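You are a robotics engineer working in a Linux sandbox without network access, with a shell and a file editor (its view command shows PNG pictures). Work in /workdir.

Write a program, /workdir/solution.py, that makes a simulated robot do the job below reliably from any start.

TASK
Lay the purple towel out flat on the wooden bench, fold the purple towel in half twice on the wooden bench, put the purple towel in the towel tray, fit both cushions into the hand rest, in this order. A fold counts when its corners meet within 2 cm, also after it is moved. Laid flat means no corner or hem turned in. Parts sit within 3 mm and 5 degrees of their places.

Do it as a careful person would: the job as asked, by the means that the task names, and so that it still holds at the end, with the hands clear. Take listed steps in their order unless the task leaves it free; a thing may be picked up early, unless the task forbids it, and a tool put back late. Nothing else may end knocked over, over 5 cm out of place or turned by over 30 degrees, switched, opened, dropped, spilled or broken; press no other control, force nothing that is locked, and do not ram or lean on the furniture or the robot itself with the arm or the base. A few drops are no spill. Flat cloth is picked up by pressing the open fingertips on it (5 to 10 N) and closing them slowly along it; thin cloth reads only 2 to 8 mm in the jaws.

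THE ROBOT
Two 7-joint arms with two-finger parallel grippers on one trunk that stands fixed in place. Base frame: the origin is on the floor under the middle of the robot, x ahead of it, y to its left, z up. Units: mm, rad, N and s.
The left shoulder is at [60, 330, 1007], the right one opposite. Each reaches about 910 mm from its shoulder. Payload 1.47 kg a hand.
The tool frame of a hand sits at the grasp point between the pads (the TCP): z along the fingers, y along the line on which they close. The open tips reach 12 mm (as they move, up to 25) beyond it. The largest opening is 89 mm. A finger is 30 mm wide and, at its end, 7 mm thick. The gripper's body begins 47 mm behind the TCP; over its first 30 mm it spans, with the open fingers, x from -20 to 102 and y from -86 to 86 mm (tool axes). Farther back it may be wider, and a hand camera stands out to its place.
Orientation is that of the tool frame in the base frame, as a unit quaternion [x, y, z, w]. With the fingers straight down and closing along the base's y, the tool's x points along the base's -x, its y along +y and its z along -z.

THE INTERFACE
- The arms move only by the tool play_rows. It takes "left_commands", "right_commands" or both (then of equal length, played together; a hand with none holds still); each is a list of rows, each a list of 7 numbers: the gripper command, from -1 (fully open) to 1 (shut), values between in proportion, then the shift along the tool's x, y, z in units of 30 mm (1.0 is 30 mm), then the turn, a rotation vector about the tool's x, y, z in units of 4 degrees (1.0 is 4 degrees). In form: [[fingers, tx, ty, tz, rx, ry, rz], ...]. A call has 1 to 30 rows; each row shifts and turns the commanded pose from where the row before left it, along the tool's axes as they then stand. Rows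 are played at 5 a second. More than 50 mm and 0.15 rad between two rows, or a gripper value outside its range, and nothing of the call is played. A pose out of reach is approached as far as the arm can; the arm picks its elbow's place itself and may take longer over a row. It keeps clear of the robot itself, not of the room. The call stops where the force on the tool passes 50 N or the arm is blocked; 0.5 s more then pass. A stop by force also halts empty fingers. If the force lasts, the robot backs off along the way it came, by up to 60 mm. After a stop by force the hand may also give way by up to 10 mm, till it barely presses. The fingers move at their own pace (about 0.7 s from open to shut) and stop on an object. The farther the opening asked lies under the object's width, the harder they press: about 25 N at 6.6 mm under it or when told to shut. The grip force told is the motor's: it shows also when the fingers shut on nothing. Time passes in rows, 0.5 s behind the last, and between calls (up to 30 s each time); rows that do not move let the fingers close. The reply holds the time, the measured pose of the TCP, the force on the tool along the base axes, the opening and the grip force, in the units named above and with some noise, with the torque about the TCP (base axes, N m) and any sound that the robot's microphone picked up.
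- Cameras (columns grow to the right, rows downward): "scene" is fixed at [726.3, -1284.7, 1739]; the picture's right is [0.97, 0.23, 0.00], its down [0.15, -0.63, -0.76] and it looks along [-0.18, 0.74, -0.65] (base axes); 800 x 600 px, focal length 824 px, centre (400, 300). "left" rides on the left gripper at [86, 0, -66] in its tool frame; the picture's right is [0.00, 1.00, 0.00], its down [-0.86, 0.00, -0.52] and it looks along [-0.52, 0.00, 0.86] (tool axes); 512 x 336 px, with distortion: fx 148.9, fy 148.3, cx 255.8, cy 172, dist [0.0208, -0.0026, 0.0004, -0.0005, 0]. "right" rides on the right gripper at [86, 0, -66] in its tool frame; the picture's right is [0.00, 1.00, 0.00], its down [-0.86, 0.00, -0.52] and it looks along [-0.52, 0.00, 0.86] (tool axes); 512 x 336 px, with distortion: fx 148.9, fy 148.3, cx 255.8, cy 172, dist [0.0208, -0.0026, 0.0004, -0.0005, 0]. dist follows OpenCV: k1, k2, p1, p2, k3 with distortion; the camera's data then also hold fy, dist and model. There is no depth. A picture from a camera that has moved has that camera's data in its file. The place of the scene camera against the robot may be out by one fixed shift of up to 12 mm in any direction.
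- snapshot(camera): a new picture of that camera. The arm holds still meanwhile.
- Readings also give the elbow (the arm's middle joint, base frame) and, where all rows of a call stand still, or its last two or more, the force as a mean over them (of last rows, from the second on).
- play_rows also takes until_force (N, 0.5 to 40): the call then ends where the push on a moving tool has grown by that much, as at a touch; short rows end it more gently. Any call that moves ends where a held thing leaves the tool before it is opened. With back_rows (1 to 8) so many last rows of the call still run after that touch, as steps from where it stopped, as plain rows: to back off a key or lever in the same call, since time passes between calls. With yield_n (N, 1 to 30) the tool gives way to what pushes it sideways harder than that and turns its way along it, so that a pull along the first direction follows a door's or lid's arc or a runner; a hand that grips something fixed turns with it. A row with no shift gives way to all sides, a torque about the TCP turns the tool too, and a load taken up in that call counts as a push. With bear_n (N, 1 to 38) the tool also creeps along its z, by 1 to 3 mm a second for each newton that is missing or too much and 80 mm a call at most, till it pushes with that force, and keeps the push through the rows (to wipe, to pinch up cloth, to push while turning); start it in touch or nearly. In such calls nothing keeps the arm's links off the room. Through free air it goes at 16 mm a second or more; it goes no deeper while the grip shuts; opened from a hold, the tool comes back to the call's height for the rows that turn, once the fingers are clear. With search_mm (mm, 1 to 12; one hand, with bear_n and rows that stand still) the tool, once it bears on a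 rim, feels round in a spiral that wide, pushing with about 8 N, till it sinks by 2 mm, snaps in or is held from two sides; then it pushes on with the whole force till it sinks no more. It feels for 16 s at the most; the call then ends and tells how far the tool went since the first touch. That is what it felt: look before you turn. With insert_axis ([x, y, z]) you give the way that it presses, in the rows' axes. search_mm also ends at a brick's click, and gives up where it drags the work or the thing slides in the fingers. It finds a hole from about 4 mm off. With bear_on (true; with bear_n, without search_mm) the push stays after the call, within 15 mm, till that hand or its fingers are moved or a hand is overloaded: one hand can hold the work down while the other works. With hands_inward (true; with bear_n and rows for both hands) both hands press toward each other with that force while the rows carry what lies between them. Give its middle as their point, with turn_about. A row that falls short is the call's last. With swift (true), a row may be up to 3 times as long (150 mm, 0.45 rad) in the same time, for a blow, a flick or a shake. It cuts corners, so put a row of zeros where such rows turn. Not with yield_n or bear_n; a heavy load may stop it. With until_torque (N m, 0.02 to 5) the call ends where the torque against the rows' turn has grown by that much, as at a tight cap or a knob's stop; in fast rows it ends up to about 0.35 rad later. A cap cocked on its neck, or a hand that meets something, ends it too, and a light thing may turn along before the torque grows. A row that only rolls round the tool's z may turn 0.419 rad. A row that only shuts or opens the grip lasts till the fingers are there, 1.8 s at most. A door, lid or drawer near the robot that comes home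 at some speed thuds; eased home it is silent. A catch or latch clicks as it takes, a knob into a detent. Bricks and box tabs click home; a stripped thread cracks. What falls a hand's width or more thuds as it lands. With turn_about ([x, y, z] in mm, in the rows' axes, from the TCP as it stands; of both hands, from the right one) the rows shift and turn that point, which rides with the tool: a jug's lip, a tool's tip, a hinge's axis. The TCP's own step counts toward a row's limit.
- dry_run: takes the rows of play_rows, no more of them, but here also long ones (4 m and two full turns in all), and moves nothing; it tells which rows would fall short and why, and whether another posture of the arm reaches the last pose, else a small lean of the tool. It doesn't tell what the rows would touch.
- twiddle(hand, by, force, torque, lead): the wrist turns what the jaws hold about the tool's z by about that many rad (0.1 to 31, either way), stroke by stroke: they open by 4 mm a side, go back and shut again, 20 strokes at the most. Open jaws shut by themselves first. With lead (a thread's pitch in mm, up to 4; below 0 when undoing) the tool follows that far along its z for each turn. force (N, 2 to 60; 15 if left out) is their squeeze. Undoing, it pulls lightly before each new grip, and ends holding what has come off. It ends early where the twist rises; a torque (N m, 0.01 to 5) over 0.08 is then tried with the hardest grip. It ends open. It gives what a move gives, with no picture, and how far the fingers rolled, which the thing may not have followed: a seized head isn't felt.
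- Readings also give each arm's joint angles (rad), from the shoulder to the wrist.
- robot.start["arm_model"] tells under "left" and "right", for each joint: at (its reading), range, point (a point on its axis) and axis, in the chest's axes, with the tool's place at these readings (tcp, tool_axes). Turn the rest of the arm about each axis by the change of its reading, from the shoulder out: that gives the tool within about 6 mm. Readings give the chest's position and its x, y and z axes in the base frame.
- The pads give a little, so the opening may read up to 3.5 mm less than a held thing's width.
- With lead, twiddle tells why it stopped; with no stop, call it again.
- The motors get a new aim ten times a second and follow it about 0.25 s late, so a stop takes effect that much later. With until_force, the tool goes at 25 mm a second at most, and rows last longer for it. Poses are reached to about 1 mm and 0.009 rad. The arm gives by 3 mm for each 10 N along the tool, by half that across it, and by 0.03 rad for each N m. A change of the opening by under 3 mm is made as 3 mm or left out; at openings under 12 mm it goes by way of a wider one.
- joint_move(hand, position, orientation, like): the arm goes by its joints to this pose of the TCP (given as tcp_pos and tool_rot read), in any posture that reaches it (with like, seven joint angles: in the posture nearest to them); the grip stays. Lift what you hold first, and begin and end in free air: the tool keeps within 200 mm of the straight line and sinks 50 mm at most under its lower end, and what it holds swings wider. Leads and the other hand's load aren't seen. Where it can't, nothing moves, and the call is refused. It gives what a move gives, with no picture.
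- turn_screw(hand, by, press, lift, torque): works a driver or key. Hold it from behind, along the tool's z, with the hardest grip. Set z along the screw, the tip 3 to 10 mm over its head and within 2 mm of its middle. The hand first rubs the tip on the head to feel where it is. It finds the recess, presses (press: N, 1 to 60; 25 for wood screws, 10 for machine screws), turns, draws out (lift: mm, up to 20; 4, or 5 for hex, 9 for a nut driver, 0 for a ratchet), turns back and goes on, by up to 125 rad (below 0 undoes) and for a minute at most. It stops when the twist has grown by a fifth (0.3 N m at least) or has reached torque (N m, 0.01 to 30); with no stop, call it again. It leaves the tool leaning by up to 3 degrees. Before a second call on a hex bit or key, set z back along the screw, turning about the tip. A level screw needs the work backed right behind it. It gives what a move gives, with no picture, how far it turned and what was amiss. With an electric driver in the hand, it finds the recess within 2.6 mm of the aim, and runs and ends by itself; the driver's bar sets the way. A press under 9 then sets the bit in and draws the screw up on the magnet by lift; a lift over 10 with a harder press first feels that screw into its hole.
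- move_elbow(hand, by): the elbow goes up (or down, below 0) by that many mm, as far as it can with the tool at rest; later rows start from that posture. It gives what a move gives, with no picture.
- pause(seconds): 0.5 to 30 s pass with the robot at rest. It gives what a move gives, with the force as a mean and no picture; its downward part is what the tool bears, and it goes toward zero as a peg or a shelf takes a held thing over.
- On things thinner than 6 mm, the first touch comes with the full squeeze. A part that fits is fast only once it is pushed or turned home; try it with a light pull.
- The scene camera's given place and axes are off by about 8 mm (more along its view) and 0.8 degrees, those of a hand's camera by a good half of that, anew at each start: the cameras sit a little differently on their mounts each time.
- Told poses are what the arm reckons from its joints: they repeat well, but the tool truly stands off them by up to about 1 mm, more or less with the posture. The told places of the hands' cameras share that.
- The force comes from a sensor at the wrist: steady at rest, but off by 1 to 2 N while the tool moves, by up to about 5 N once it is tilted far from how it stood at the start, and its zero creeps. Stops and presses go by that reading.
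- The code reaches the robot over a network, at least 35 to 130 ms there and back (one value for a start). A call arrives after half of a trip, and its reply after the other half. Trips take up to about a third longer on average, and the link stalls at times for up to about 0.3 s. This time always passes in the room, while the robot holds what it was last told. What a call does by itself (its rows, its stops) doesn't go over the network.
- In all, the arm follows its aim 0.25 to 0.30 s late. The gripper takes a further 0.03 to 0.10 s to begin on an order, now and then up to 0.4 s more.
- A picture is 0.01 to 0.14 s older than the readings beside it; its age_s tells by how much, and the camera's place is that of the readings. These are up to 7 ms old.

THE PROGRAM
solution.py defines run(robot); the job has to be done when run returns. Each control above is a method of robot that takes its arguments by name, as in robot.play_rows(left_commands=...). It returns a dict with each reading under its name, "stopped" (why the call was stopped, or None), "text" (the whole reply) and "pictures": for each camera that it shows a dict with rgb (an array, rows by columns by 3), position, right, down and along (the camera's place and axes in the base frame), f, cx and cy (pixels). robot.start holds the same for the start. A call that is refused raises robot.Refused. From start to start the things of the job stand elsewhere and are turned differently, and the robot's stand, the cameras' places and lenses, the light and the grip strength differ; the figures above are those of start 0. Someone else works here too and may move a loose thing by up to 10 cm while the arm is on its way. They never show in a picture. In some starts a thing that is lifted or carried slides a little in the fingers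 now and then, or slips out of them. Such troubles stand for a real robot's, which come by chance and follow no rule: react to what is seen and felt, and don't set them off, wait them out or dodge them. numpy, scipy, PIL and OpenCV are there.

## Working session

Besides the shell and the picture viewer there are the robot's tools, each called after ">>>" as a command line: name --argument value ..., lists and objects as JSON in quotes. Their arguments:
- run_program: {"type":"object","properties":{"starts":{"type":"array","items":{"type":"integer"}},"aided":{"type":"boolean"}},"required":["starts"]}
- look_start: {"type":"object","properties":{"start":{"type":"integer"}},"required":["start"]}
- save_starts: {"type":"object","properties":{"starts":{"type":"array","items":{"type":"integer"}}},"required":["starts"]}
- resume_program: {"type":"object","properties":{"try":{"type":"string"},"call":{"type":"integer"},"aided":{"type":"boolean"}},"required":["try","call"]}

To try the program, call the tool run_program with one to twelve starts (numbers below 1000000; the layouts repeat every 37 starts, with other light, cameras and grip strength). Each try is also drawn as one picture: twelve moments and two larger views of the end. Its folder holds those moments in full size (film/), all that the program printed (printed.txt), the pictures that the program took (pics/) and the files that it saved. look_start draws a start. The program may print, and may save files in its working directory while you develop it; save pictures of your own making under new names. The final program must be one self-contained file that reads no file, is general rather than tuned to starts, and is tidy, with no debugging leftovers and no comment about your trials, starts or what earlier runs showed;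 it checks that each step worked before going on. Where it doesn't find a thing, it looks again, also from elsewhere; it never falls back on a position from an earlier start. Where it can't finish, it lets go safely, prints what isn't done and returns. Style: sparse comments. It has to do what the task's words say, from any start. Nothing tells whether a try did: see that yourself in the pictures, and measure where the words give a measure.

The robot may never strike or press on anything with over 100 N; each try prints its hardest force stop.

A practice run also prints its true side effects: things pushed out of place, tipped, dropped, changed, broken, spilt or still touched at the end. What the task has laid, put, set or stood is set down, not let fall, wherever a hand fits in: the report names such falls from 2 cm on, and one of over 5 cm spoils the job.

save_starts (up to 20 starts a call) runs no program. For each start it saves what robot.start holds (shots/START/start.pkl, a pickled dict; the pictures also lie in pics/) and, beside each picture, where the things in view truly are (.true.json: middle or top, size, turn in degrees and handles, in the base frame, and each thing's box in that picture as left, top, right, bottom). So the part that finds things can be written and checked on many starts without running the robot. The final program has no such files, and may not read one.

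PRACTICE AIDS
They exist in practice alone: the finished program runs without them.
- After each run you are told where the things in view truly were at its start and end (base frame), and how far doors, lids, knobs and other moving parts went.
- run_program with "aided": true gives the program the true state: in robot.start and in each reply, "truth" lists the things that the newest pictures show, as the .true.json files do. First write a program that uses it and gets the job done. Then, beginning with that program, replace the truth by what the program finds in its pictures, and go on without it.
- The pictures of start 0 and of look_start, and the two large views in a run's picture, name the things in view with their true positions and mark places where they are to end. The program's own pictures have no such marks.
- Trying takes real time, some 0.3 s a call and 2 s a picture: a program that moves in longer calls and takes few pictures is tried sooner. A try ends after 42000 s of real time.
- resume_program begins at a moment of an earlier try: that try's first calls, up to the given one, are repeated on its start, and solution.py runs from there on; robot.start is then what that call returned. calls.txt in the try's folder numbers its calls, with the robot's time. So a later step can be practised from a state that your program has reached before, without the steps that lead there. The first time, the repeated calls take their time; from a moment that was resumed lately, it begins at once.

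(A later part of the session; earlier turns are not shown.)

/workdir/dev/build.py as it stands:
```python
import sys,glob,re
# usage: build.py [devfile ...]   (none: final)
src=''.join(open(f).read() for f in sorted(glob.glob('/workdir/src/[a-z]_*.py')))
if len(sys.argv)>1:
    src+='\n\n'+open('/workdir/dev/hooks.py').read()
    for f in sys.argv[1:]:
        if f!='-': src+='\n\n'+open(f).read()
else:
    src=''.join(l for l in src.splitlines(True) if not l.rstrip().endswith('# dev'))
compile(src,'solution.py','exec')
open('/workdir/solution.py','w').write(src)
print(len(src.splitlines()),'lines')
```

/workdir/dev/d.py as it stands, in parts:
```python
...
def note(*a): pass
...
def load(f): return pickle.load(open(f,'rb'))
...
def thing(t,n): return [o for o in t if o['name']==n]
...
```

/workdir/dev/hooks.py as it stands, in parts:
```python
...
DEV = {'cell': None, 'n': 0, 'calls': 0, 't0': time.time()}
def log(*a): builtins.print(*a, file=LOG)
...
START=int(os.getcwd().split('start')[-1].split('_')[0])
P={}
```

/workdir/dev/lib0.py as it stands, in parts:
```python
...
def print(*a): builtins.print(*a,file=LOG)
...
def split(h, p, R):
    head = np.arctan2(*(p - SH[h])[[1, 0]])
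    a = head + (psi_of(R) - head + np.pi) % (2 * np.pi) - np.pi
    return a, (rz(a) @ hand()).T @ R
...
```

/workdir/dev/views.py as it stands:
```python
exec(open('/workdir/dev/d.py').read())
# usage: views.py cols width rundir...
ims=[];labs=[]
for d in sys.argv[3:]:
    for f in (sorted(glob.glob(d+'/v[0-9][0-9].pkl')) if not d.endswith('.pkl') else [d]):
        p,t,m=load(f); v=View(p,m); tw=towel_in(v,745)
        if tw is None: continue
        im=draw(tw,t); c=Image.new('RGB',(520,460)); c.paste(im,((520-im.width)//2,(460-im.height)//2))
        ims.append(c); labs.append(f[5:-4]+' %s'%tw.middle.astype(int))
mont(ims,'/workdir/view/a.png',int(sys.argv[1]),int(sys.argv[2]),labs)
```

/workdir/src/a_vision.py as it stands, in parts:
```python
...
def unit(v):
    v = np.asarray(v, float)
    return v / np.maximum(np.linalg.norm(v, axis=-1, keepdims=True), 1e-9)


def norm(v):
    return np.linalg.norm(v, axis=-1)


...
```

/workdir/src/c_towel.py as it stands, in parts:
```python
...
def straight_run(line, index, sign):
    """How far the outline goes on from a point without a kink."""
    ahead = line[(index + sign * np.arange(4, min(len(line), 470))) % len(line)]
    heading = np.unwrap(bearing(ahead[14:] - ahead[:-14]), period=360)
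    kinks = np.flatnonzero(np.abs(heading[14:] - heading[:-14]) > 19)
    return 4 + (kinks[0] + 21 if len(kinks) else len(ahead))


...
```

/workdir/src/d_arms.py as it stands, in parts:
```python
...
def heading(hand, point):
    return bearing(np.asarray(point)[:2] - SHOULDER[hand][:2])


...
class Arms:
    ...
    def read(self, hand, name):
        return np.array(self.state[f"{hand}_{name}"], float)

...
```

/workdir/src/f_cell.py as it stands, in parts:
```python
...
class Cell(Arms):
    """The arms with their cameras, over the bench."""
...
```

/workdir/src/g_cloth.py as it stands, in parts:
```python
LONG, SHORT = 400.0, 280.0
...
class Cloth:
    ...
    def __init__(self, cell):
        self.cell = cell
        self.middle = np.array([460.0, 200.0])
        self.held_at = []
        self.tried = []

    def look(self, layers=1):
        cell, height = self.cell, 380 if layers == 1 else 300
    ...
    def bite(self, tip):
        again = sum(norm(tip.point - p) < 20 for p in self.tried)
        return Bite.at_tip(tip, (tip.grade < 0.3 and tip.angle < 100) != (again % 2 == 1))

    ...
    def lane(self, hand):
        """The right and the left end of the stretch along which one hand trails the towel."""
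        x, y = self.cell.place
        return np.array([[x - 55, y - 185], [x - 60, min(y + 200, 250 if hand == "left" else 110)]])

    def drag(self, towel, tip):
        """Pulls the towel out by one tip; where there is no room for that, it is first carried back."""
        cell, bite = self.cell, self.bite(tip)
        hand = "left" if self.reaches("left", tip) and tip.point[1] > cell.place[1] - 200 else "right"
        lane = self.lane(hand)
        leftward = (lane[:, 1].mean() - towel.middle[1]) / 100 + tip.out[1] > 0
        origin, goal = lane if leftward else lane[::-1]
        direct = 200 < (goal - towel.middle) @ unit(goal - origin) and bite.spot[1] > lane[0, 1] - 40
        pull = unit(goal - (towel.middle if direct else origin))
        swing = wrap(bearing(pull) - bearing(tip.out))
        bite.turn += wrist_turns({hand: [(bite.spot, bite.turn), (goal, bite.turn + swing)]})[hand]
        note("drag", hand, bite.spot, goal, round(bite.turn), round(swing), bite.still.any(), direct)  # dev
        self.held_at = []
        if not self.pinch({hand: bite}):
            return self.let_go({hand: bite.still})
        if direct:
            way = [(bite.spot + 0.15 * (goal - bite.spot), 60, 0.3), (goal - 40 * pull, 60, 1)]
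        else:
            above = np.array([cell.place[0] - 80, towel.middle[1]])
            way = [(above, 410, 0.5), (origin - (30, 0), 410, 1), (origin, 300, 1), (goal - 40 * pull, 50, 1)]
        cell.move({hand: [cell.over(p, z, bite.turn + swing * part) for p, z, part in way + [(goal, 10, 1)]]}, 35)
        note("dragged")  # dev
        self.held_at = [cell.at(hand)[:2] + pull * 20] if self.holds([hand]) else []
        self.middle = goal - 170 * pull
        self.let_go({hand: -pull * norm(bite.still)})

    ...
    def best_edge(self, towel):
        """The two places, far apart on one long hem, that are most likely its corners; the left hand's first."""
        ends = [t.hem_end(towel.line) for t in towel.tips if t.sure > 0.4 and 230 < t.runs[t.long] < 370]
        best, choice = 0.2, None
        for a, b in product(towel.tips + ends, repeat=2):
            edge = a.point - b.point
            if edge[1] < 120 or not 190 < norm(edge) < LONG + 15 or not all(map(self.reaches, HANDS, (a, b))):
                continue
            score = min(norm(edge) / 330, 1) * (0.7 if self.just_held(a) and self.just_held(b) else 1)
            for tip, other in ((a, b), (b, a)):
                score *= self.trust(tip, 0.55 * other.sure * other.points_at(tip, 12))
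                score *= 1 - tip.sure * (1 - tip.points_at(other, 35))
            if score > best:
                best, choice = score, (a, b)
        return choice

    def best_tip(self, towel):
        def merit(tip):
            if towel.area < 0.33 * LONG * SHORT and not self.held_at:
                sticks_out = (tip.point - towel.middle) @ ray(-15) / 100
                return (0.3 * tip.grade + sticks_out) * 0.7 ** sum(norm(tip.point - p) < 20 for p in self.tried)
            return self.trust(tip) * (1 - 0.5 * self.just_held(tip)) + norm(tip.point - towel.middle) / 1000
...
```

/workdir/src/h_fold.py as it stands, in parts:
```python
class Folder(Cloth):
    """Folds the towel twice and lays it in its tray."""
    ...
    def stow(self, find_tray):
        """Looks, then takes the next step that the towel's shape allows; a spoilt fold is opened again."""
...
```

View /workdir/view/a.png

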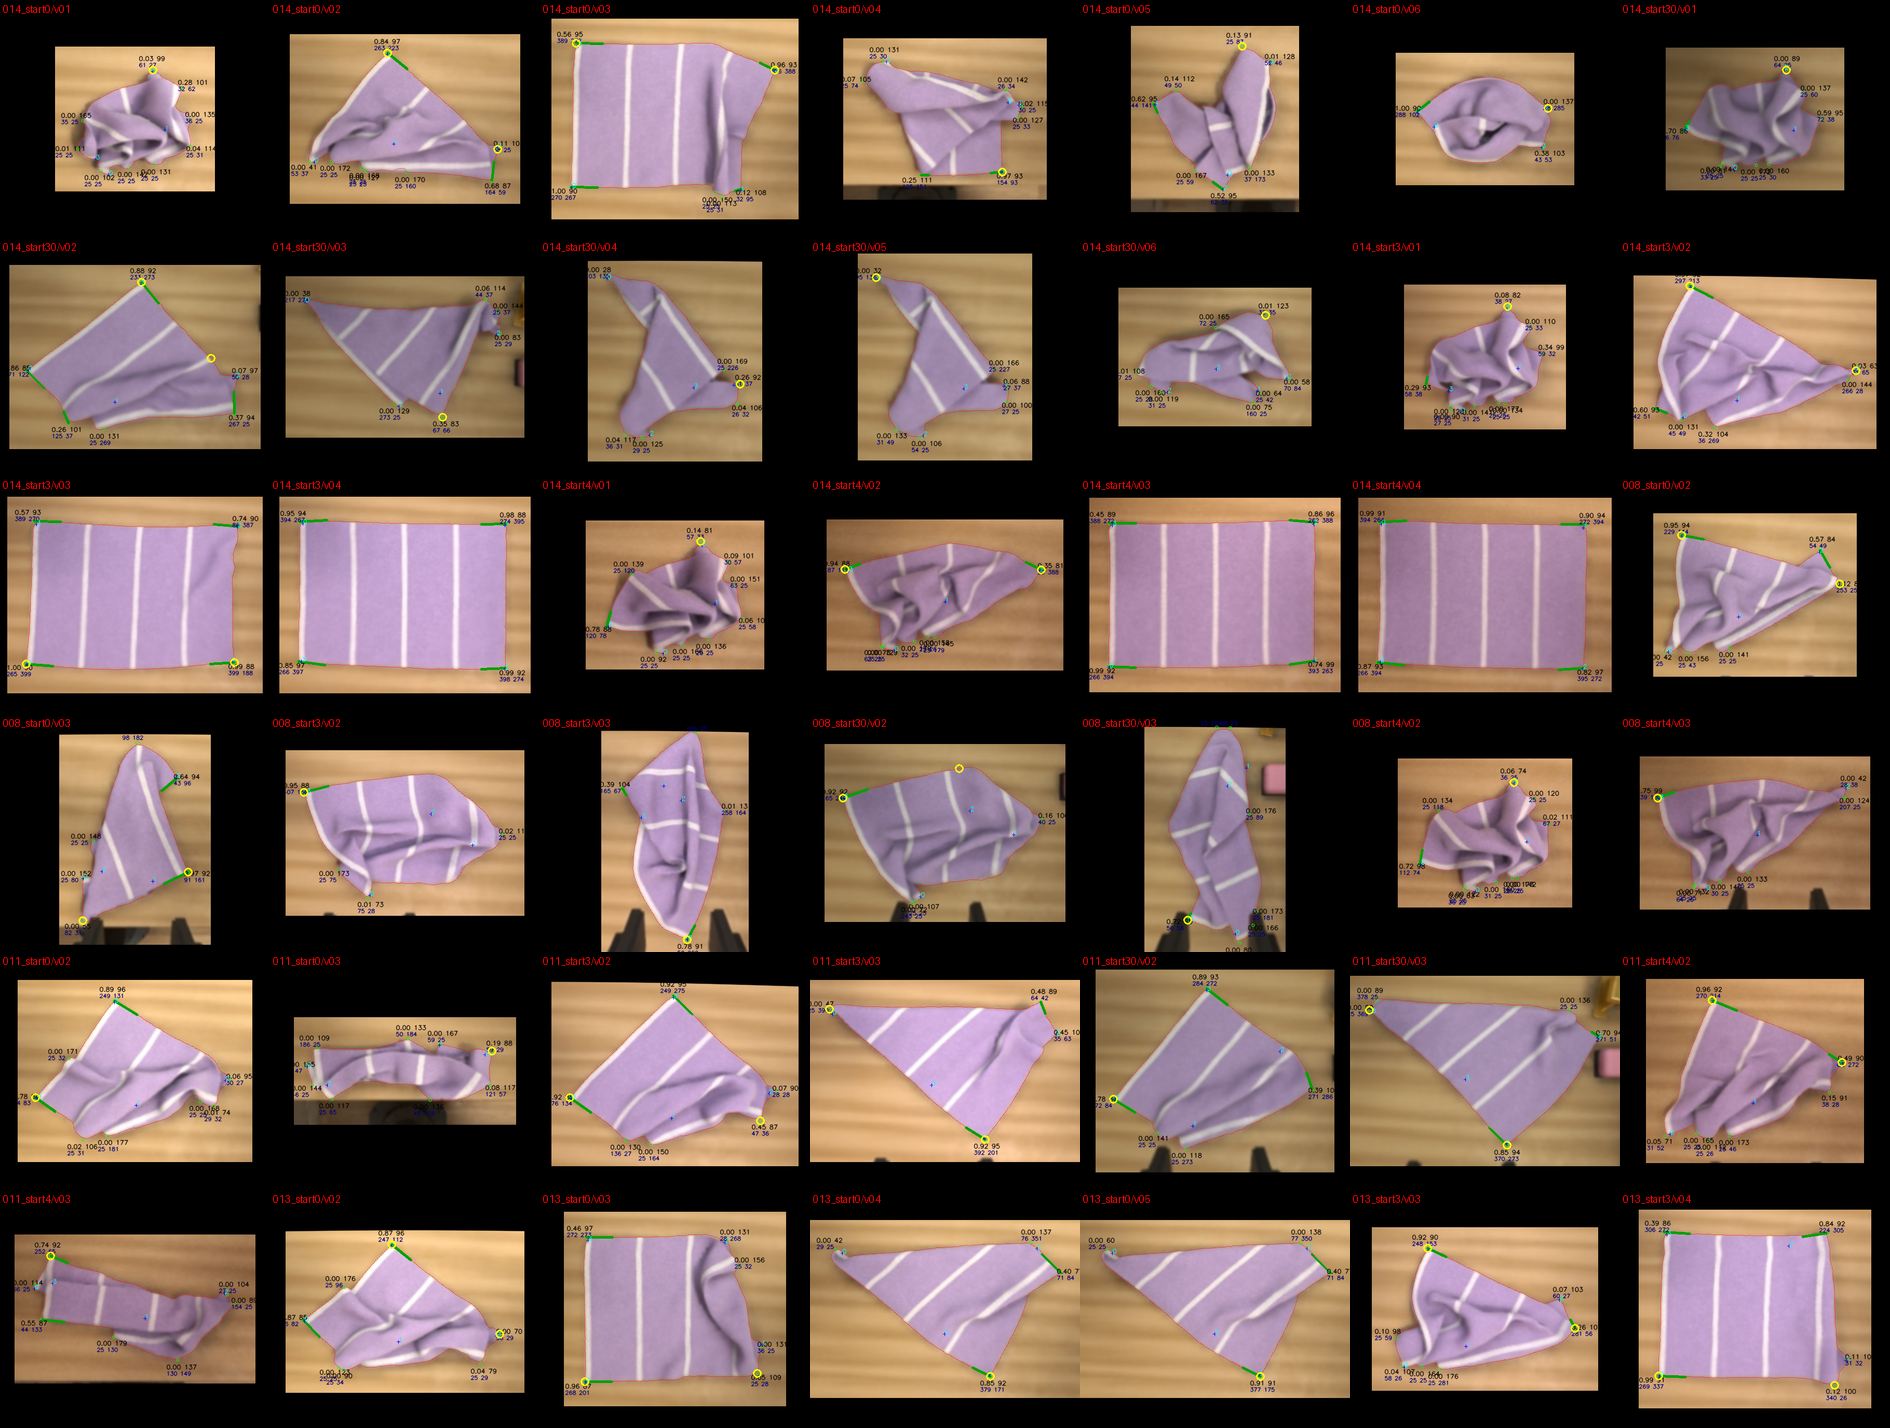

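```bash
cd /workdir; python3 - <<'E'
s=open('src/c_towel.py').read()
s=s.replace("kinks = np.flatnonzero(np.abs(heading[14:] - heading[:-14]) > 19)","kinks = np.flatnonzero((np.abs(heading[14:] - heading[:-14]) > 19) | (np.abs(heading[14:] - heading[0]) > 40))")
open('src/c_towel.py','w').write(s)
s=open('src/g_cloth.py').read()
s=s.replace('''        direct = 200 < (goal - towel.middle) @ unit(goal - origin) and bite.spot[1] > lane[0, 1] - 40
''','''        room = min((goal - p) @ unit(goal - origin) for p in (towel.middle, bite.spot))
        direct = room > 150 and tip.out @ unit(goal - origin) > -0.5
''')
s=s.replace("best, choice = 0.2, None","best, choice = 0.16, None")
s=s.replace("if towel.area < 0.33 * LONG * SHORT and not self.held_at:","if self.heaped and towel.area < 0.33 * LONG * SHORT:")
s=s.replace("        self.tried = []\n","        self.tried = []\n        self.heaped = True\n")
s=s.replace('''        note("dragged")  # dev
''','''        note("dragged")  # dev
        self.heaped = False
''')
open('src/g_cloth.py','w').write(s)
E
cat > dev/e6.py <<'E'
class TT: pass
def true_tray():
    T=DEV['tray']; t=TT(); t.middle=np.array(T['centre'][:2],float); t.turn=T['yaw']+90; return t
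def run(robot):
    P.update({0:dict(shut=0.5,low=14),30:dict(shut=0.5,low=8),9:dict(low=14),4:dict(low=8)}.get(START,{}),ops=9)
    cell = Cell(robot)
    DEV['tray']=thing('towel tray')[0]
    cell.place[1]=np.clip(thing('wooden bench')[0]['centre'][1]*0.5+95,0,130) if 'centre' in thing('wooden bench')[0] else 50
    log('place',cell.place,P)
    cloth = Folder(cell)
    try:
        log('STOWED',cloth.stow(true_tray))
    except Exception:
        log(traceback.format_exc())
    note('end')
E
python3 - <<'E'
import json,glob
t=json.load(open(glob.glob('/workdir/shots/0/pics/*scene*.true.json')[0]))
for o in (t if isinstance(t,list) else t.get('things',t)): print({k:v for k,v in o.items() if k not in('box',)})
E
python3 dev/build.py dev/e6.py
```

```text
{'name': 'purple towel', 'centre': [491.0, 141.0, 762.0], 'corners': [[407.0, 194.0, 743.0], [479.0, 48.0, 759.0], [607.0, 109.0, 743.0], [512.0, 242.0, 760.0]], 'top_z': 807.0, 'own_corners': [[407.0, 194.0, 743.0], [494.0, 86.0, 743.0], [607.0, 109.0, 743.0], [438.0, 219.0, 755.0]], 'lies_open': 0.26}
{'name': 'wooden bench', 'top': [730.0, -145.0, 740.0], 'size': [1350.0, 800.0], 'yaw': 90.0}
{'name': 'mani tray', 'top': [500.0, -501.0, 744.0], 'size': [208.0, 258.0], 'yaw': -94.0}
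{'name': 'hand rest', 'centre': [845.0, -401.0, 769.0], 'size': [188.0, 84.0, 58.0], 'yaw': -79.0, 'tilt': 0, 'foot_top_z': [740.0, 798.0]}
{'name': 'cushion', 'centre': [708.0, -434.0, 756.0], 'size': [81.0, 53.0, 33.0], 'yaw': -70.0, 'tilt': 0, 'foot_top_z': [740.0, 773.0]}
{'name': 'cushion', 'centre': [711.0, -568.0, 756.0], 'size': [81.0, 53.0, 33.0], 'yaw': -34.0, 'tilt': 0, 'foot_top_z': [740.0, 773.0]}
{'name': 'towel tray', 'centre': [500.0, -501.0, 751.0], 'size': [220.0, 270.0, 22.0], 'yaw': -94.0, 'tilt': 0, 'foot_top_z': [740.0, 762.0]}
972 lines
```

```bash
cd /workdir; sed -i "s/    cell.place\[1\]=.*/    cell.place[1]=np.clip(thing('wooden bench')[0]['top'][1]*0.5+100,0,130)/" dev/e6.py; python3 dev/build.py dev/e6.py
cat > dev/sm.py <<'E'
# compact summary of logs: sm.py run [all]
import sys,re,glob,numpy as np
for d in sorted(glob.glob('/workdir/runs/%s_start*'%sys.argv[1]),key=lambda s:int(re.findall(r'start(\d+)',s)[0])):
    if len(sys.argv)>2 and d.split('start')[1] not in sys.argv[2:]: continue
    print('==',d[14:]); out=''; L=open(d+'/log.txt').read().split('\n')
    for i,l in enumerate(L):
        T=L[i+1] if i+1<len(L) and L[i+1].startswith('       T') else ''
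        if ' look v' in l:
            print(out) if out else 0
            out=re.search(r'\[\d+\] look (v\d+) area ([\d.]+)',l).group(0).replace('look ','').replace('area ','')
            if T:
                C=np.array(eval(re.search(r'\[\[.*\]\]',T).group(0))); D=np.linalg.norm(C[:,None,:2]-C[:,:2],axis=-1); op=float(re.search(r'open ([\d.]+)',T).group(1))
                if D.max()<60: out+=' spread %.0f rel %s z%s'%(D.max(),(C-C[C[:,2].argmin()])[:,:2].tolist(),(C[:,2]-740).tolist())
                elif np.sort(D.ravel())[7]<40: out+=' pairs %s %s'%((C[0]-C[3]).tolist(),(C[1]-C[2]).tolist())
                elif op>0.9: out+=' open %.2f z%s'%(op,(C[:,2]-740).tolist())
        elif l.startswith('* sides') and 'inf' not in l and float(l.split()[-2])<16: out+=' '+re.sub(r'\.\d| +(?= )','',l[8:l.index(']')+1])+l[l.index(']')+1:]
        elif l.startswith('* drag'): out+=' drag'+l[7].upper()+('' if l.endswith('True') else '^')
        elif l.startswith('* spread'): out+=' spread'+('F' if l.endswith('True') else '')
        elif ' shut t=' in l or ' hang t=' in l or ' above t=' in l: out+=' '+l.split()[1][:2]+'('+','.join('%s/%s'%m for m in re.findall(r'w([\d.]+) g(\d+)',l) if float(m[0])<80)+')'
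        elif 'TXT' in l and "['touch']" not in l: out+=' !'+l.strip()[3:110]
        elif l.startswith(('* swivel','* refused')): out+=' '+l[2:18]
        elif l.startswith(('STOWED','Traceback','  File','place','<run','R ')) or 'Error' in l: out+='\n'+l[:200]+'\n'
        elif ' end t=' in l: out+=' '+' '.join(l.split()[:4])
    print(out)
E
```

```text
972 lines
```

>>> run_program --starts '[0,4,9,30]' --aided true

```text
start 0: the program ran to its end; ended at 242 s after 103 calls; force stops 0; side effects: none; picture: runs/016_start0/film.png
truly, at the start (base frame, mm): purple towel middle [491.0, 141.0, 762.0], its own corners [[407.0, 194.0, 743.0], [494.0, 86.0, 743.0], [607.0, 109.0, 743.0], [438.0, 219.0, 755.0]], 26% lying open; wooden bench top [730.0, -145.0, 740.0], turned 90.0 degrees; mani tray top [500.0, -501.0, 744.0], turned -94.0 degrees; hand rest middle [845.0, -401.0, 769.0], turned -79.0 degrees; cushion middle [708.0, -434.0, 756.0], turned -70.0 degrees; cushion middle [711.0, -568.0, 756.0], turned -34.0 degrees; towel tray middle [500.0, -501.0, 751.0], turned -94.0 degrees
truly, at the end (base frame, mm): purple towel middle [581.0, 18.0, 746.0], its own corners [[518.0, 205.0, 751.0], [544.0, -185.0, 748.0], [530.0, -175.0, 743.0], [533.0, 217.0, 743.0]], 50% lying open; wooden bench top [730.0, -145.0, 740.0], turned 90.0 degrees; mani tray top [500.0, -501.0, 744.0], turned -94.0 degrees; hand rest middle [845.0, -401.0, 769.0], turned -79.0 degrees; cushion middle [708.0, -434.0, 756.0], turned -70.0 degrees; cushion middle [711.0, -568.0, 756.0], turned -34.0 degrees; towel tray middle [500.0, -501.0, 751.0], turned -94.0 degrees

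start 4: the program ran to its end; ended at 268 s after 111 calls; force stops 0; side effects: none; picture: runs/016_start4/film.png
truly, at the start (base frame, mm): purple towel middle [471.0, 96.0, 762.0], its own corners [[378.0, 136.0, 743.0], [474.0, 37.0, 743.0], [587.0, 61.0, 743.0], [430.0, 242.0, 744.0]], 29% lying open; wooden bench top [680.0, -195.0, 740.0], turned 90.0 degrees; mani tray top [464.0, -558.0, 744.0], turned -90.0 degrees; hand rest middle [750.0, -472.0, 769.0], turned -101.0 degrees; cushion middle [645.0, -480.0, 756.0], turned -90.0 degrees; cushion middle [643.0, -588.0, 756.0], turned -89.0 degrees; towel tray middle [464.0, -558.0, 751.0], turned -90.0 degrees
truly, at the end (base frame, mm): purple towel middle [547.0, -1.0, 743.0], its own corners [[399.0, 190.0, 745.0], [434.0, -206.0, 743.0], [692.0, -183.0, 759.0], [675.0, 196.0, 748.0]], 98% lying open; wooden bench top [680.0, -195.0, 740.0], turned 90.0 degrees; mani tray top [464.0, -558.0, 744.0], turned -90.0 degrees; hand rest middle [750.0, -472.0, 769.0], turned -101.0 degrees; cushion middle [645.0, -480.0, 756.0], turned -90.0 degrees; cushion middle [643.0, -588.0, 756.0], turned -89.0 degrees; towel tray middle [464.0, -558.0, 751.0], turned -90.0 degrees

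start 9: the program ran to its end; ended at 172 s after 81 calls; force stops 0; side effects: none; picture: runs/016_start9/film.png
truly, at the start (base frame, mm): purple towel middle [481.0, 165.0, 761.0], its own corners [[418.0, 242.0, 743.0], [457.0, 109.0, 743.0], [576.0, 89.0, 743.0], [512.0, 314.0, 744.0]], 29% lying open; wooden bench top [730.0, -145.0, 740.0], turned 90.0 degrees; mani tray top [487.0, -515.0, 744.0], turned -93.0 degrees; hand rest middle [835.0, -424.0, 769.0], turned -178.0 degrees; cushion middle [689.0, -468.0, 756.0], turned -87.0 degrees; cushion middle [698.0, -580.0, 756.0], turned 22.0 degrees; towel tray middle [487.0, -515.0, 751.0], turned -93.0 degrees
truly, at the end (base frame, mm): purple towel middle [488.0, -520.0, 762.0], its own corners [[397.0, -463.0, 775.0], [427.0, -462.0, 752.0], [430.0, -453.0, 747.0], [411.0, -445.0, 778.0]], 24% lying open; wooden bench top [730.0, -145.0, 740.0], turned 90.0 degrees; mani tray top [487.0, -515.0, 744.0], turned -93.0 degrees; hand rest middle [835.0, -424.0, 769.0], turned -178.0 degrees; cushion middle [689.0, -468.0, 756.0], turned -87.0 degrees; cushion middle [698.0, -580.0, 756.0], turned 22.0 degrees; towel tray middle [487.0, -515.0, 751.0], turned -93.0 degrees

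start 30: the program ran to its end; ended at 260 s after 104 calls; force stops 0; side effects: none; picture: runs/016_start30/film.png
truly, at the start (base frame, mm): purple towel middle [411.0, 406.0, 762.0], its own corners [[328.0, 467.0, 743.0], [403.0, 351.0, 743.0], [521.0, 369.0, 745.0], [405.0, 560.0, 744.0]], 29% lying open; wooden bench top [630.0, 5.0, 740.0], turned 90.0 degrees; mani tray top [398.0, -371.0, 744.0], turned -93.0 degrees; hand rest middle [704.0, -290.0, 769.0], turned 78.0 degrees; cushion middle [588.0, -241.0, 756.0], turned -91.0 degrees; cushion middle [588.0, -423.0, 756.0], turned -89.0 degrees; towel tray middle [398.0, -371.0, 751.0], turned -93.0 degrees
truly, at the end (base frame, mm): purple towel middle [471.0, 26.0, 750.0], its own corners [[370.0, -78.0, 750.0], [553.0, 71.0, 747.0], [489.0, 258.0, 775.0], [452.0, -129.0, 752.0]], 44% lying open; wooden bench top [630.0, 5.0, 740.0], turned 90.0 degrees; mani tray top [398.0, -371.0, 744.0], turned -93.0 degrees; hand rest middle [704.0, -290.0, 769.0], turned 78.0 degrees; cushion middle [588.0, -241.0, 756.0], turned -91.0 degrees; cushion middle [588.0, -423.0, 756.0], turned -89.0 degrees; towel tray middle [398.0, -371.0, 751.0], turned -93.0 degrees
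```

```bash
cd /workdir; python3 dev/sm.py 016; python3 dev/views.py 7 270 runs/016_start{0,4,9,30}
```

```text
== 016_start0

place [540.   27.5] {'shut': 0.5, 'low': 14, 'ops': 9}

[3] v01 0.26 dragL sh(6.8/5)
[14] v02 0.39 spread sh(5.3/6,4.1/25)
[27] v03 0.92 open 0.94 z[3, 5, 6, 3] [369 263 378 279] 14.7 0.93 spreadF sh(4.1/6,5.6/18)
[40] v04 0.92 open 0.94 z[13, 10, 3, 3] spreadF sh(4.4/25,4.1/6)
[53] v05 0.97 open 0.99 z[3, 6, 9, 8] [400 276 383 280] 8.2 0.98 spreadF sh(4.1/9,4.4/7)
[66] v06 0.96 open 0.97 z[10, 11, 3, 3] [404 262 399 275. ] 5.2 0.97 spread sh(3.6/8,4.4/25)
[78] v07 0.99 open 1.00 z[7, 7, 3, 3] [399 277 397 275] 5.1 1.0 sh(4.8/25,4.4/25)
[92] v08 0.49 pairs [-14, -16, 9] [6, -2, 5] [402 130 403. 142] 13.3 0.97
[94] v09 0.51 pairs [-14, -16, 9] [6, -2, 5] [407 133 407. 144. ] 13.3 0.51 spread sh(4.8/25,5.3/5)
STOWED False
 [103] end t=241.5 wall=1968
== 016_start4

place [540.    2.5] {'low': 8, 'ops': 9}

[4] v01 0.29 dragL sh(8.0/10)
[15] v02 0.43 spread sh(4.0/27,6.8/15)
[28] v03 0.80 [315 281. 337 277] 11.8 0.81 spreadF sh(4.0/11,4.8/28)
[41] v04 0.82 [337 297 312 279] 14.0 0.83 spread sh(4.0/7,4.0/28)
[53] v05 0.82 [338 290 311 272] 8.7 0.83 spread sh(3.6/8,4.8/16)
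[65] v06 0.82 [340 286 313 278] 8.1 0.83 spreadF sh(4.8/29,4.4/28)
[77] v07 0.92 open 0.92 z[3, 3, 3, 6] [402 252 337 277] 11.0 0.93 spread sh(3.2/28,2.8/28)
[89] v08 0.93 open 0.95 z[3, 3, 3, 3] spreadF sh(4.4/28,4.4/28)
[102] v09 0.97 open 0.99 z[3, 11, 7, 9] [401 272 383 279] 6.7 0.98 spreadF sh(4.4/28,4.0/6)
STOWED False
 [111] end t=268.2 wall=2380
== 016_start9

place [540.   27.5] {'low': 14, 'ops': 9}

[3] v01 0.29 dragL sh(8.4/13)
[14] v02 0.49 spread sh(4.3/28,3.6/28)
[26] v03 0.92 open 0.93 z[3, 3, 9, 3] [401 250 357 277] 14.4 0.93 spreadF sh(3.6/10,4.8/28)
[40] v04 0.99 open 1.00 z[5, 11, 6, 10] [395 274 396 275] 3.9 1.0 sh(6.4/16,5.2/18)
[54] v05 0.52 pairs [5, -4, 3] [16, -2, 5] [393 138 414 134] 5.8 1.02 sh(11.6/26)
[65] v06 0.26 spread 16 rel [[9, -1], [16, -1], [0, 0], [2, 6]] z[24, 9, 6, 29] [198 141 197 149] 7.0 0.97 sh(12.7/28) ha(12.0/27) ab(11.6/26)
[81] v07 0.37 spread 34 rel [[-33, -10], [-3, -9], [0, 0], [-19, 8]] z[35, 12, 7, 38]
STOWED True
 [81] end t=171.4 wall=1379
== 016_start30

place [540.  102.5] {'shut': 0.5, 'low': 8, 'ops': 9}

[3] v01 0.29 dragL sh(8.8/7)
[14] v02 0.59 spread sh(4.0/24,4.5/24)
[27] v03 0.78 [305 257 304 280. ] 11.7 0.79 spreadF sh(3.2/24,4.0/6) ![33] ['stopped in row 8 (right hand): the held thing left the tool; the commanded pose is now the measured 
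[40] v04 0.37 spread sh(6.4/15,4.8/6)
[52] v05 0.72 [272 385 333 193] 7.6 0.73 dragL^ sh(3.5/4)
[64] v06 0.41 dragR^ sh(4.0/5) ![69] ['right hand out of reach, approached as far as the arm can: row 14 (row 14: the arm is stretched; sho ![71] ['right hand out of reach, approached as far as the arm can: row 2 (row 2: the arm is stretched; short
[74] v07 0.18 dragL sh(6.4/4)
[84] v08 0.27 [198 132. 192 148] 15.7 0.28 dragL sh(4.0/24)
[95] v09 0.30 dragL^ sh(5.6/15)
STOWED False
 [104] end t=259.5 wall=2021
```

View /workdir/view/a.png

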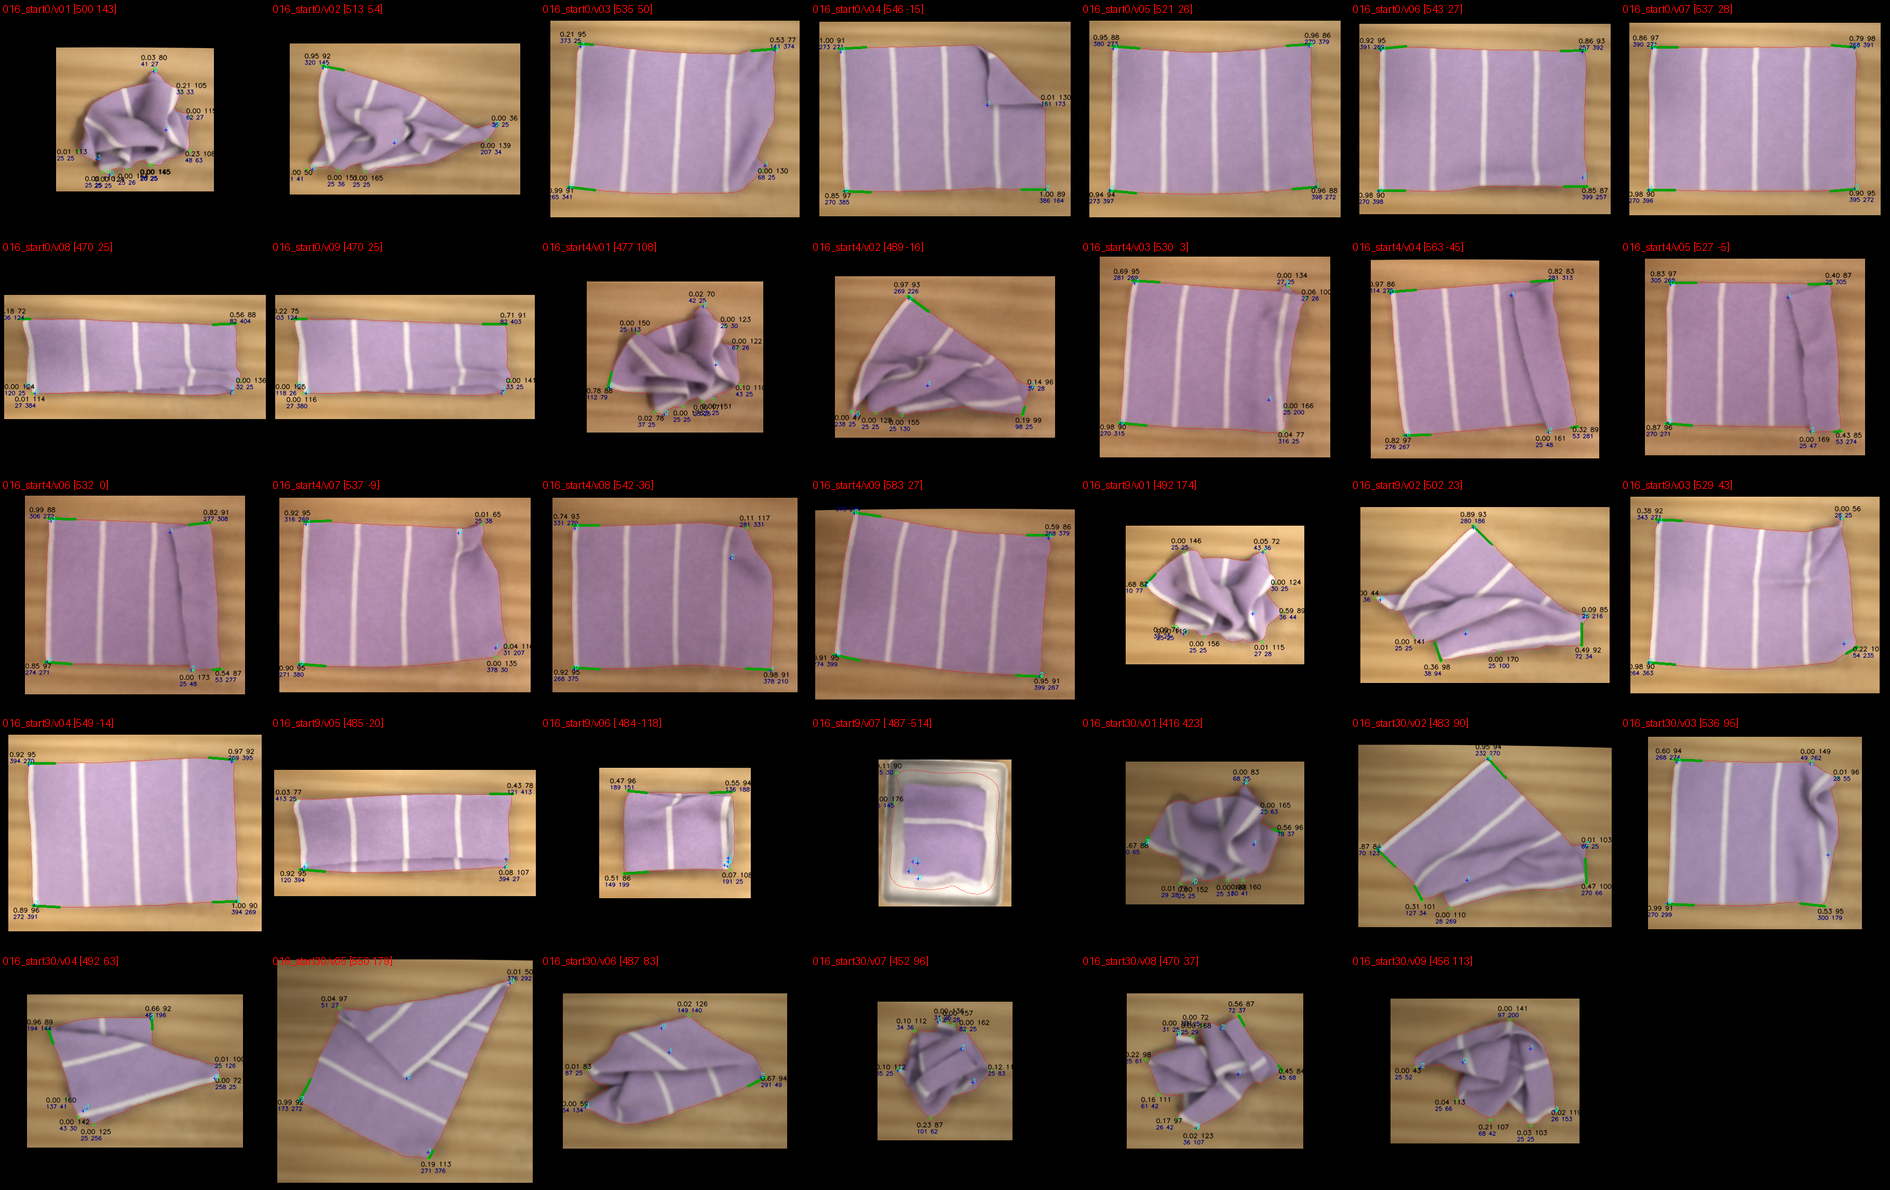

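```bash
cd /workdir; f(){ awk -v a=$2 -v b=$3 '/^\[/{n=substr($1,2)+0} n>=a&&n<=b' runs/016_start$1/log.txt | grep -v "raise\|sides\|TXT\|look" | sed -E 's/ wall=[0-9]+//; s/ sw[0-9]+//g; s/\.[0-9]\b//g; s/ +/ /g' | cut -c1-170; }; echo S4; f 4 93 102; echo S0; f 0 82 92; echo S9; f 9 44 81
```

```text
S4
[93] shut t=222 l [418 138. 767 -45. 0 -0] F[-0 -0 7] w4 g28 r [ 431 -205 767 132 0 0] F[-0 -0 7] w4 g28
 T [[406, 149, 754], [430, -206, 745], [618, -154, 743], [665, 150, 743]] open 0.89 top 764
[94] lifted t=226 l [ 380 162 1049 26 -23 0] F[ 1. -0 -0] w4 g28 r [ 380. -155 1048 62 -23 -0] F[-0 0 -0] w4 g28
 T [[361, 154, 1043], [371, -154, 1028], [355, -183, 791], [363, 200, 794]] open 0.14 top 1043
[95] taut t=227 l [ 379 169 1049 27 -23 0] F[ 0 -2. -0] w4 g28 r [ 380 -165. 1051 62 -23 -0] F[-0 1 -0] w4 g28
 T [[360, 161, 1043], [371, -163, 1031], [355, -179, 795], [388, 205, 793]] open 0.10 top 1045
[96] laid t=231 l [651 165 773 44 0. -0] F[-0 -1 1] w4 g27 r [ 652. -160. 774 44 -0 0] F[-2 1 4] w4 g28
 T [[640, 153, 760], [653, -158, 753], [431, -159, 748], [466, 234, 749]] open 0.85 top 777
[98] released t=234 l [651. 166 843 44 0 -0. ] F[0 0. 0] w49 g0 r [ 666 -178 842 45. 0 0. ] F[-0 -0 0. ] w50 g0
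 T [[747, 198, 743], [699, -176, 751], [432, -159, 747], [473, 233, 749]] open 0.99 top 751
 T [[747, 198, 743], [699, -176, 751], [432, -159, 747], [473, 233, 749]] open 0.99 top 751
* spread [(array([495, 209. ]), -145, 100, True), (array([ 459, -136]), 132, -87, True)] True
S0
[82] shut t=200 l [645 206 767 89 0 -0] F[1 0 6] w4 g25 r [ 646 -153 768 -90 0 0] F[-1. 0 7] w4 g25
 T [[647, 222, 746], [648, -157, 756], [403, -169, 743], [405, 229, 743]] open 0.95 top 759
[83] mid t=203 l [538 209 848 88 -0 0] F[-0 -2 -0] w4 g25 r [ 540. -153 848 -90 -0 -0] F[0. 2 0] w4 g25
 T [[540, 224, 827], [541, -158, 836], [403, -169, 743], [405, 229, 743]] open 0.60 top 839
* mate left [400 229] [403 228]
* mate right [ 400 -170] [ 400 -171]
[86] down t=205 l [445 201 781 89. 0 -0] F[-2 -2 7] w4 g25 r [ 440 -161 779 -90 -0 0. ] F[0. 2. 2] w4 g25
 T [[446, 216, 761], [442, -165, 767], [403, -169, 743], [405, 229, 743]] open 0.50 top 773
[88] released t=209 l [420 203 846 89 -0 0. ] F[-0 0 -0] w49 g0 r [ 417 -161 847 -90 0 -0] F[-0 0. 0] w50 g0
 T [[401, 210, 752], [407, -169, 748], [401, -167, 743], [415, 226, 743]] open 0.52 top 762
 T [[401, 210, 752], [407, -169, 748], [401, -167, 743], [415, 226, 743]] open 0.52 top 762
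S9
[44] shut t=108 l [653 169 770 92 0 0] F[1 0 8] w6 g16 r [ 661 -189 770 -88 1 -0] F[2 1. 8] w5 g18
 T [[652, 183, 764], [662, -200, 763], [420, -216, 746], [414, 176, 750]] open 0.96 top 764
[45] mid t=111 l [546 167 847 91 -0 -0] F[ 0 -0 -0] w4 g10 r [ 555 -194 846 -88 -1 -0. ] F[ 0 0 -0] w3 g28
 T [[546, 180, 841], [556, -205, 839], [420, -216, 746], [414, 176, 750]] open 0.65 top 841
* mate left [408. 179] [408. 178.]
* mate right [ 418. -216] [ 418 -215]
[48] down t=113 l [449. 156 778 92 0 0. ] F[-0 1 4] w4 g10 r [ 459. -205 778 -88 0 -0] F[0. 0 1] w3 g28
 T [[448, 170, 773], [460, -216, 772], [419, -214, 747], [415, 173, 751]] open 0.52 top 773
[50] released t=117 l [426 156 847 92 0 0] F[ 0 0 -0] w49 g0 r [ 435 -206 847 -88 0 -0] F[ 0 0. -0] w49 g0
 T [[420, 171, 752], [435, -217, 751], [419, -215, 746], [415, 175, 749]] open 0.52 top 760
 T [[420, 171, 752], [435, -217, 751], [419, -215, 746], [415, 175, 749]] open 0.52 top 760
[57] press t=128 l [446 159 766 0 0 -2] F[-1 -0 7. ] w57 g2
 T [[421, 169, 756], [435, -217, 751], [419, -215, 746], [416, 174, 750]] open 0.52 top 760
[58] shut t=130 l [449 134. 771 1. 0 -2] F[ 0. 2 10] w11 g26
 T [[429, 137, 772], [434, -215, 750], [417, -214, 746], [431, 141, 762]] open 0.48 top 772
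[59] mid t=133 l [445 -16 893 0 -0 0] F[ 0 -0 -0] w9 g20
 T [[425, -14, 895], [434, -215, 750], [417, -214, 746], [426, -10, 884]] open 0.32 top 895
* mate left [ 421 -219] [ 421 -222]
[61] down t=135 l [ 450 -168 791 0 -0. 0] F[ 0. -0 0] w9 g19
 T [[430, -165, 793], [433, -214, 750], [417, -213, 746], [431, -161, 782]] open 0.26 top 793
[63] released t=138 l [ 449 -194 860 1. -0 0] F[ 0. -0 -0] w59 g0
 T [[426, -215, 764], [433, -215, 749], [417, -214, 746], [419, -208, 769]] open 0.27 top 795
 T [[426, -215, 764], [433, -215, 749], [417, -214, 746], [419, -208, 769]] open 0.27 top 795
[69] press t=148 r [483 -44. 776 0 0 -4] F[0 0 0. ] w66 g0
 T [[426, -215, 764], [433, -215, 749], [417, -214, 746], [419, -209, 769]] open 0.26 top 795
[70] shut t=151 r [485 -73 776 0 0 -4] F[0 2 8] w12 g28
 T [[427, -216, 763], [434, -215, 749], [417, -214, 745], [420, -208, 768]] open 0.22 top 792
[71] hang t=153 r [ 483 -158 963 0 -0. -25] F[ 0 -0 -0] w12 g27
 T [[430, -201, 796], [426, -171, 787], [428, -161, 743], [420, -205, 816]] open 0.10 top 969
[73] above t=158 r [ 413 -511 971 -93 -24 1. ] F[ 0 0 -1] w11 g26
 T [[372, -464, 801], [409, -454, 794], [424, -453, 747], [372, -449, 822]] open 0.10 top 977
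[75] in t=161 r [ 534 -517. 790 -93 -5 0] F[0 0 0] w11 g25
 T [[391, -465, 775], [427, -462, 752], [430, -454, 747], [405, -446, 777]] open 0.22 top 797
[77] released t=165 r [ 566 -518 858 -92 -4 0] F[ 0 -0 -0] w70 g0
 T [[397, -463, 775], [427, -462, 752], [430, -453, 747], [411, -445, 778]] open 0.24 top 789
 T [[397, -463, 775], [427, -462, 752], [430, -453, 747], [411, -445, 778]] open 0.24 top 789
STOWED True
[81] end t=171
 T [[397, -463, 775], [427, -462, 752], [430, -453, 747], [411, -445, 778]] open 0.24 top 789
```

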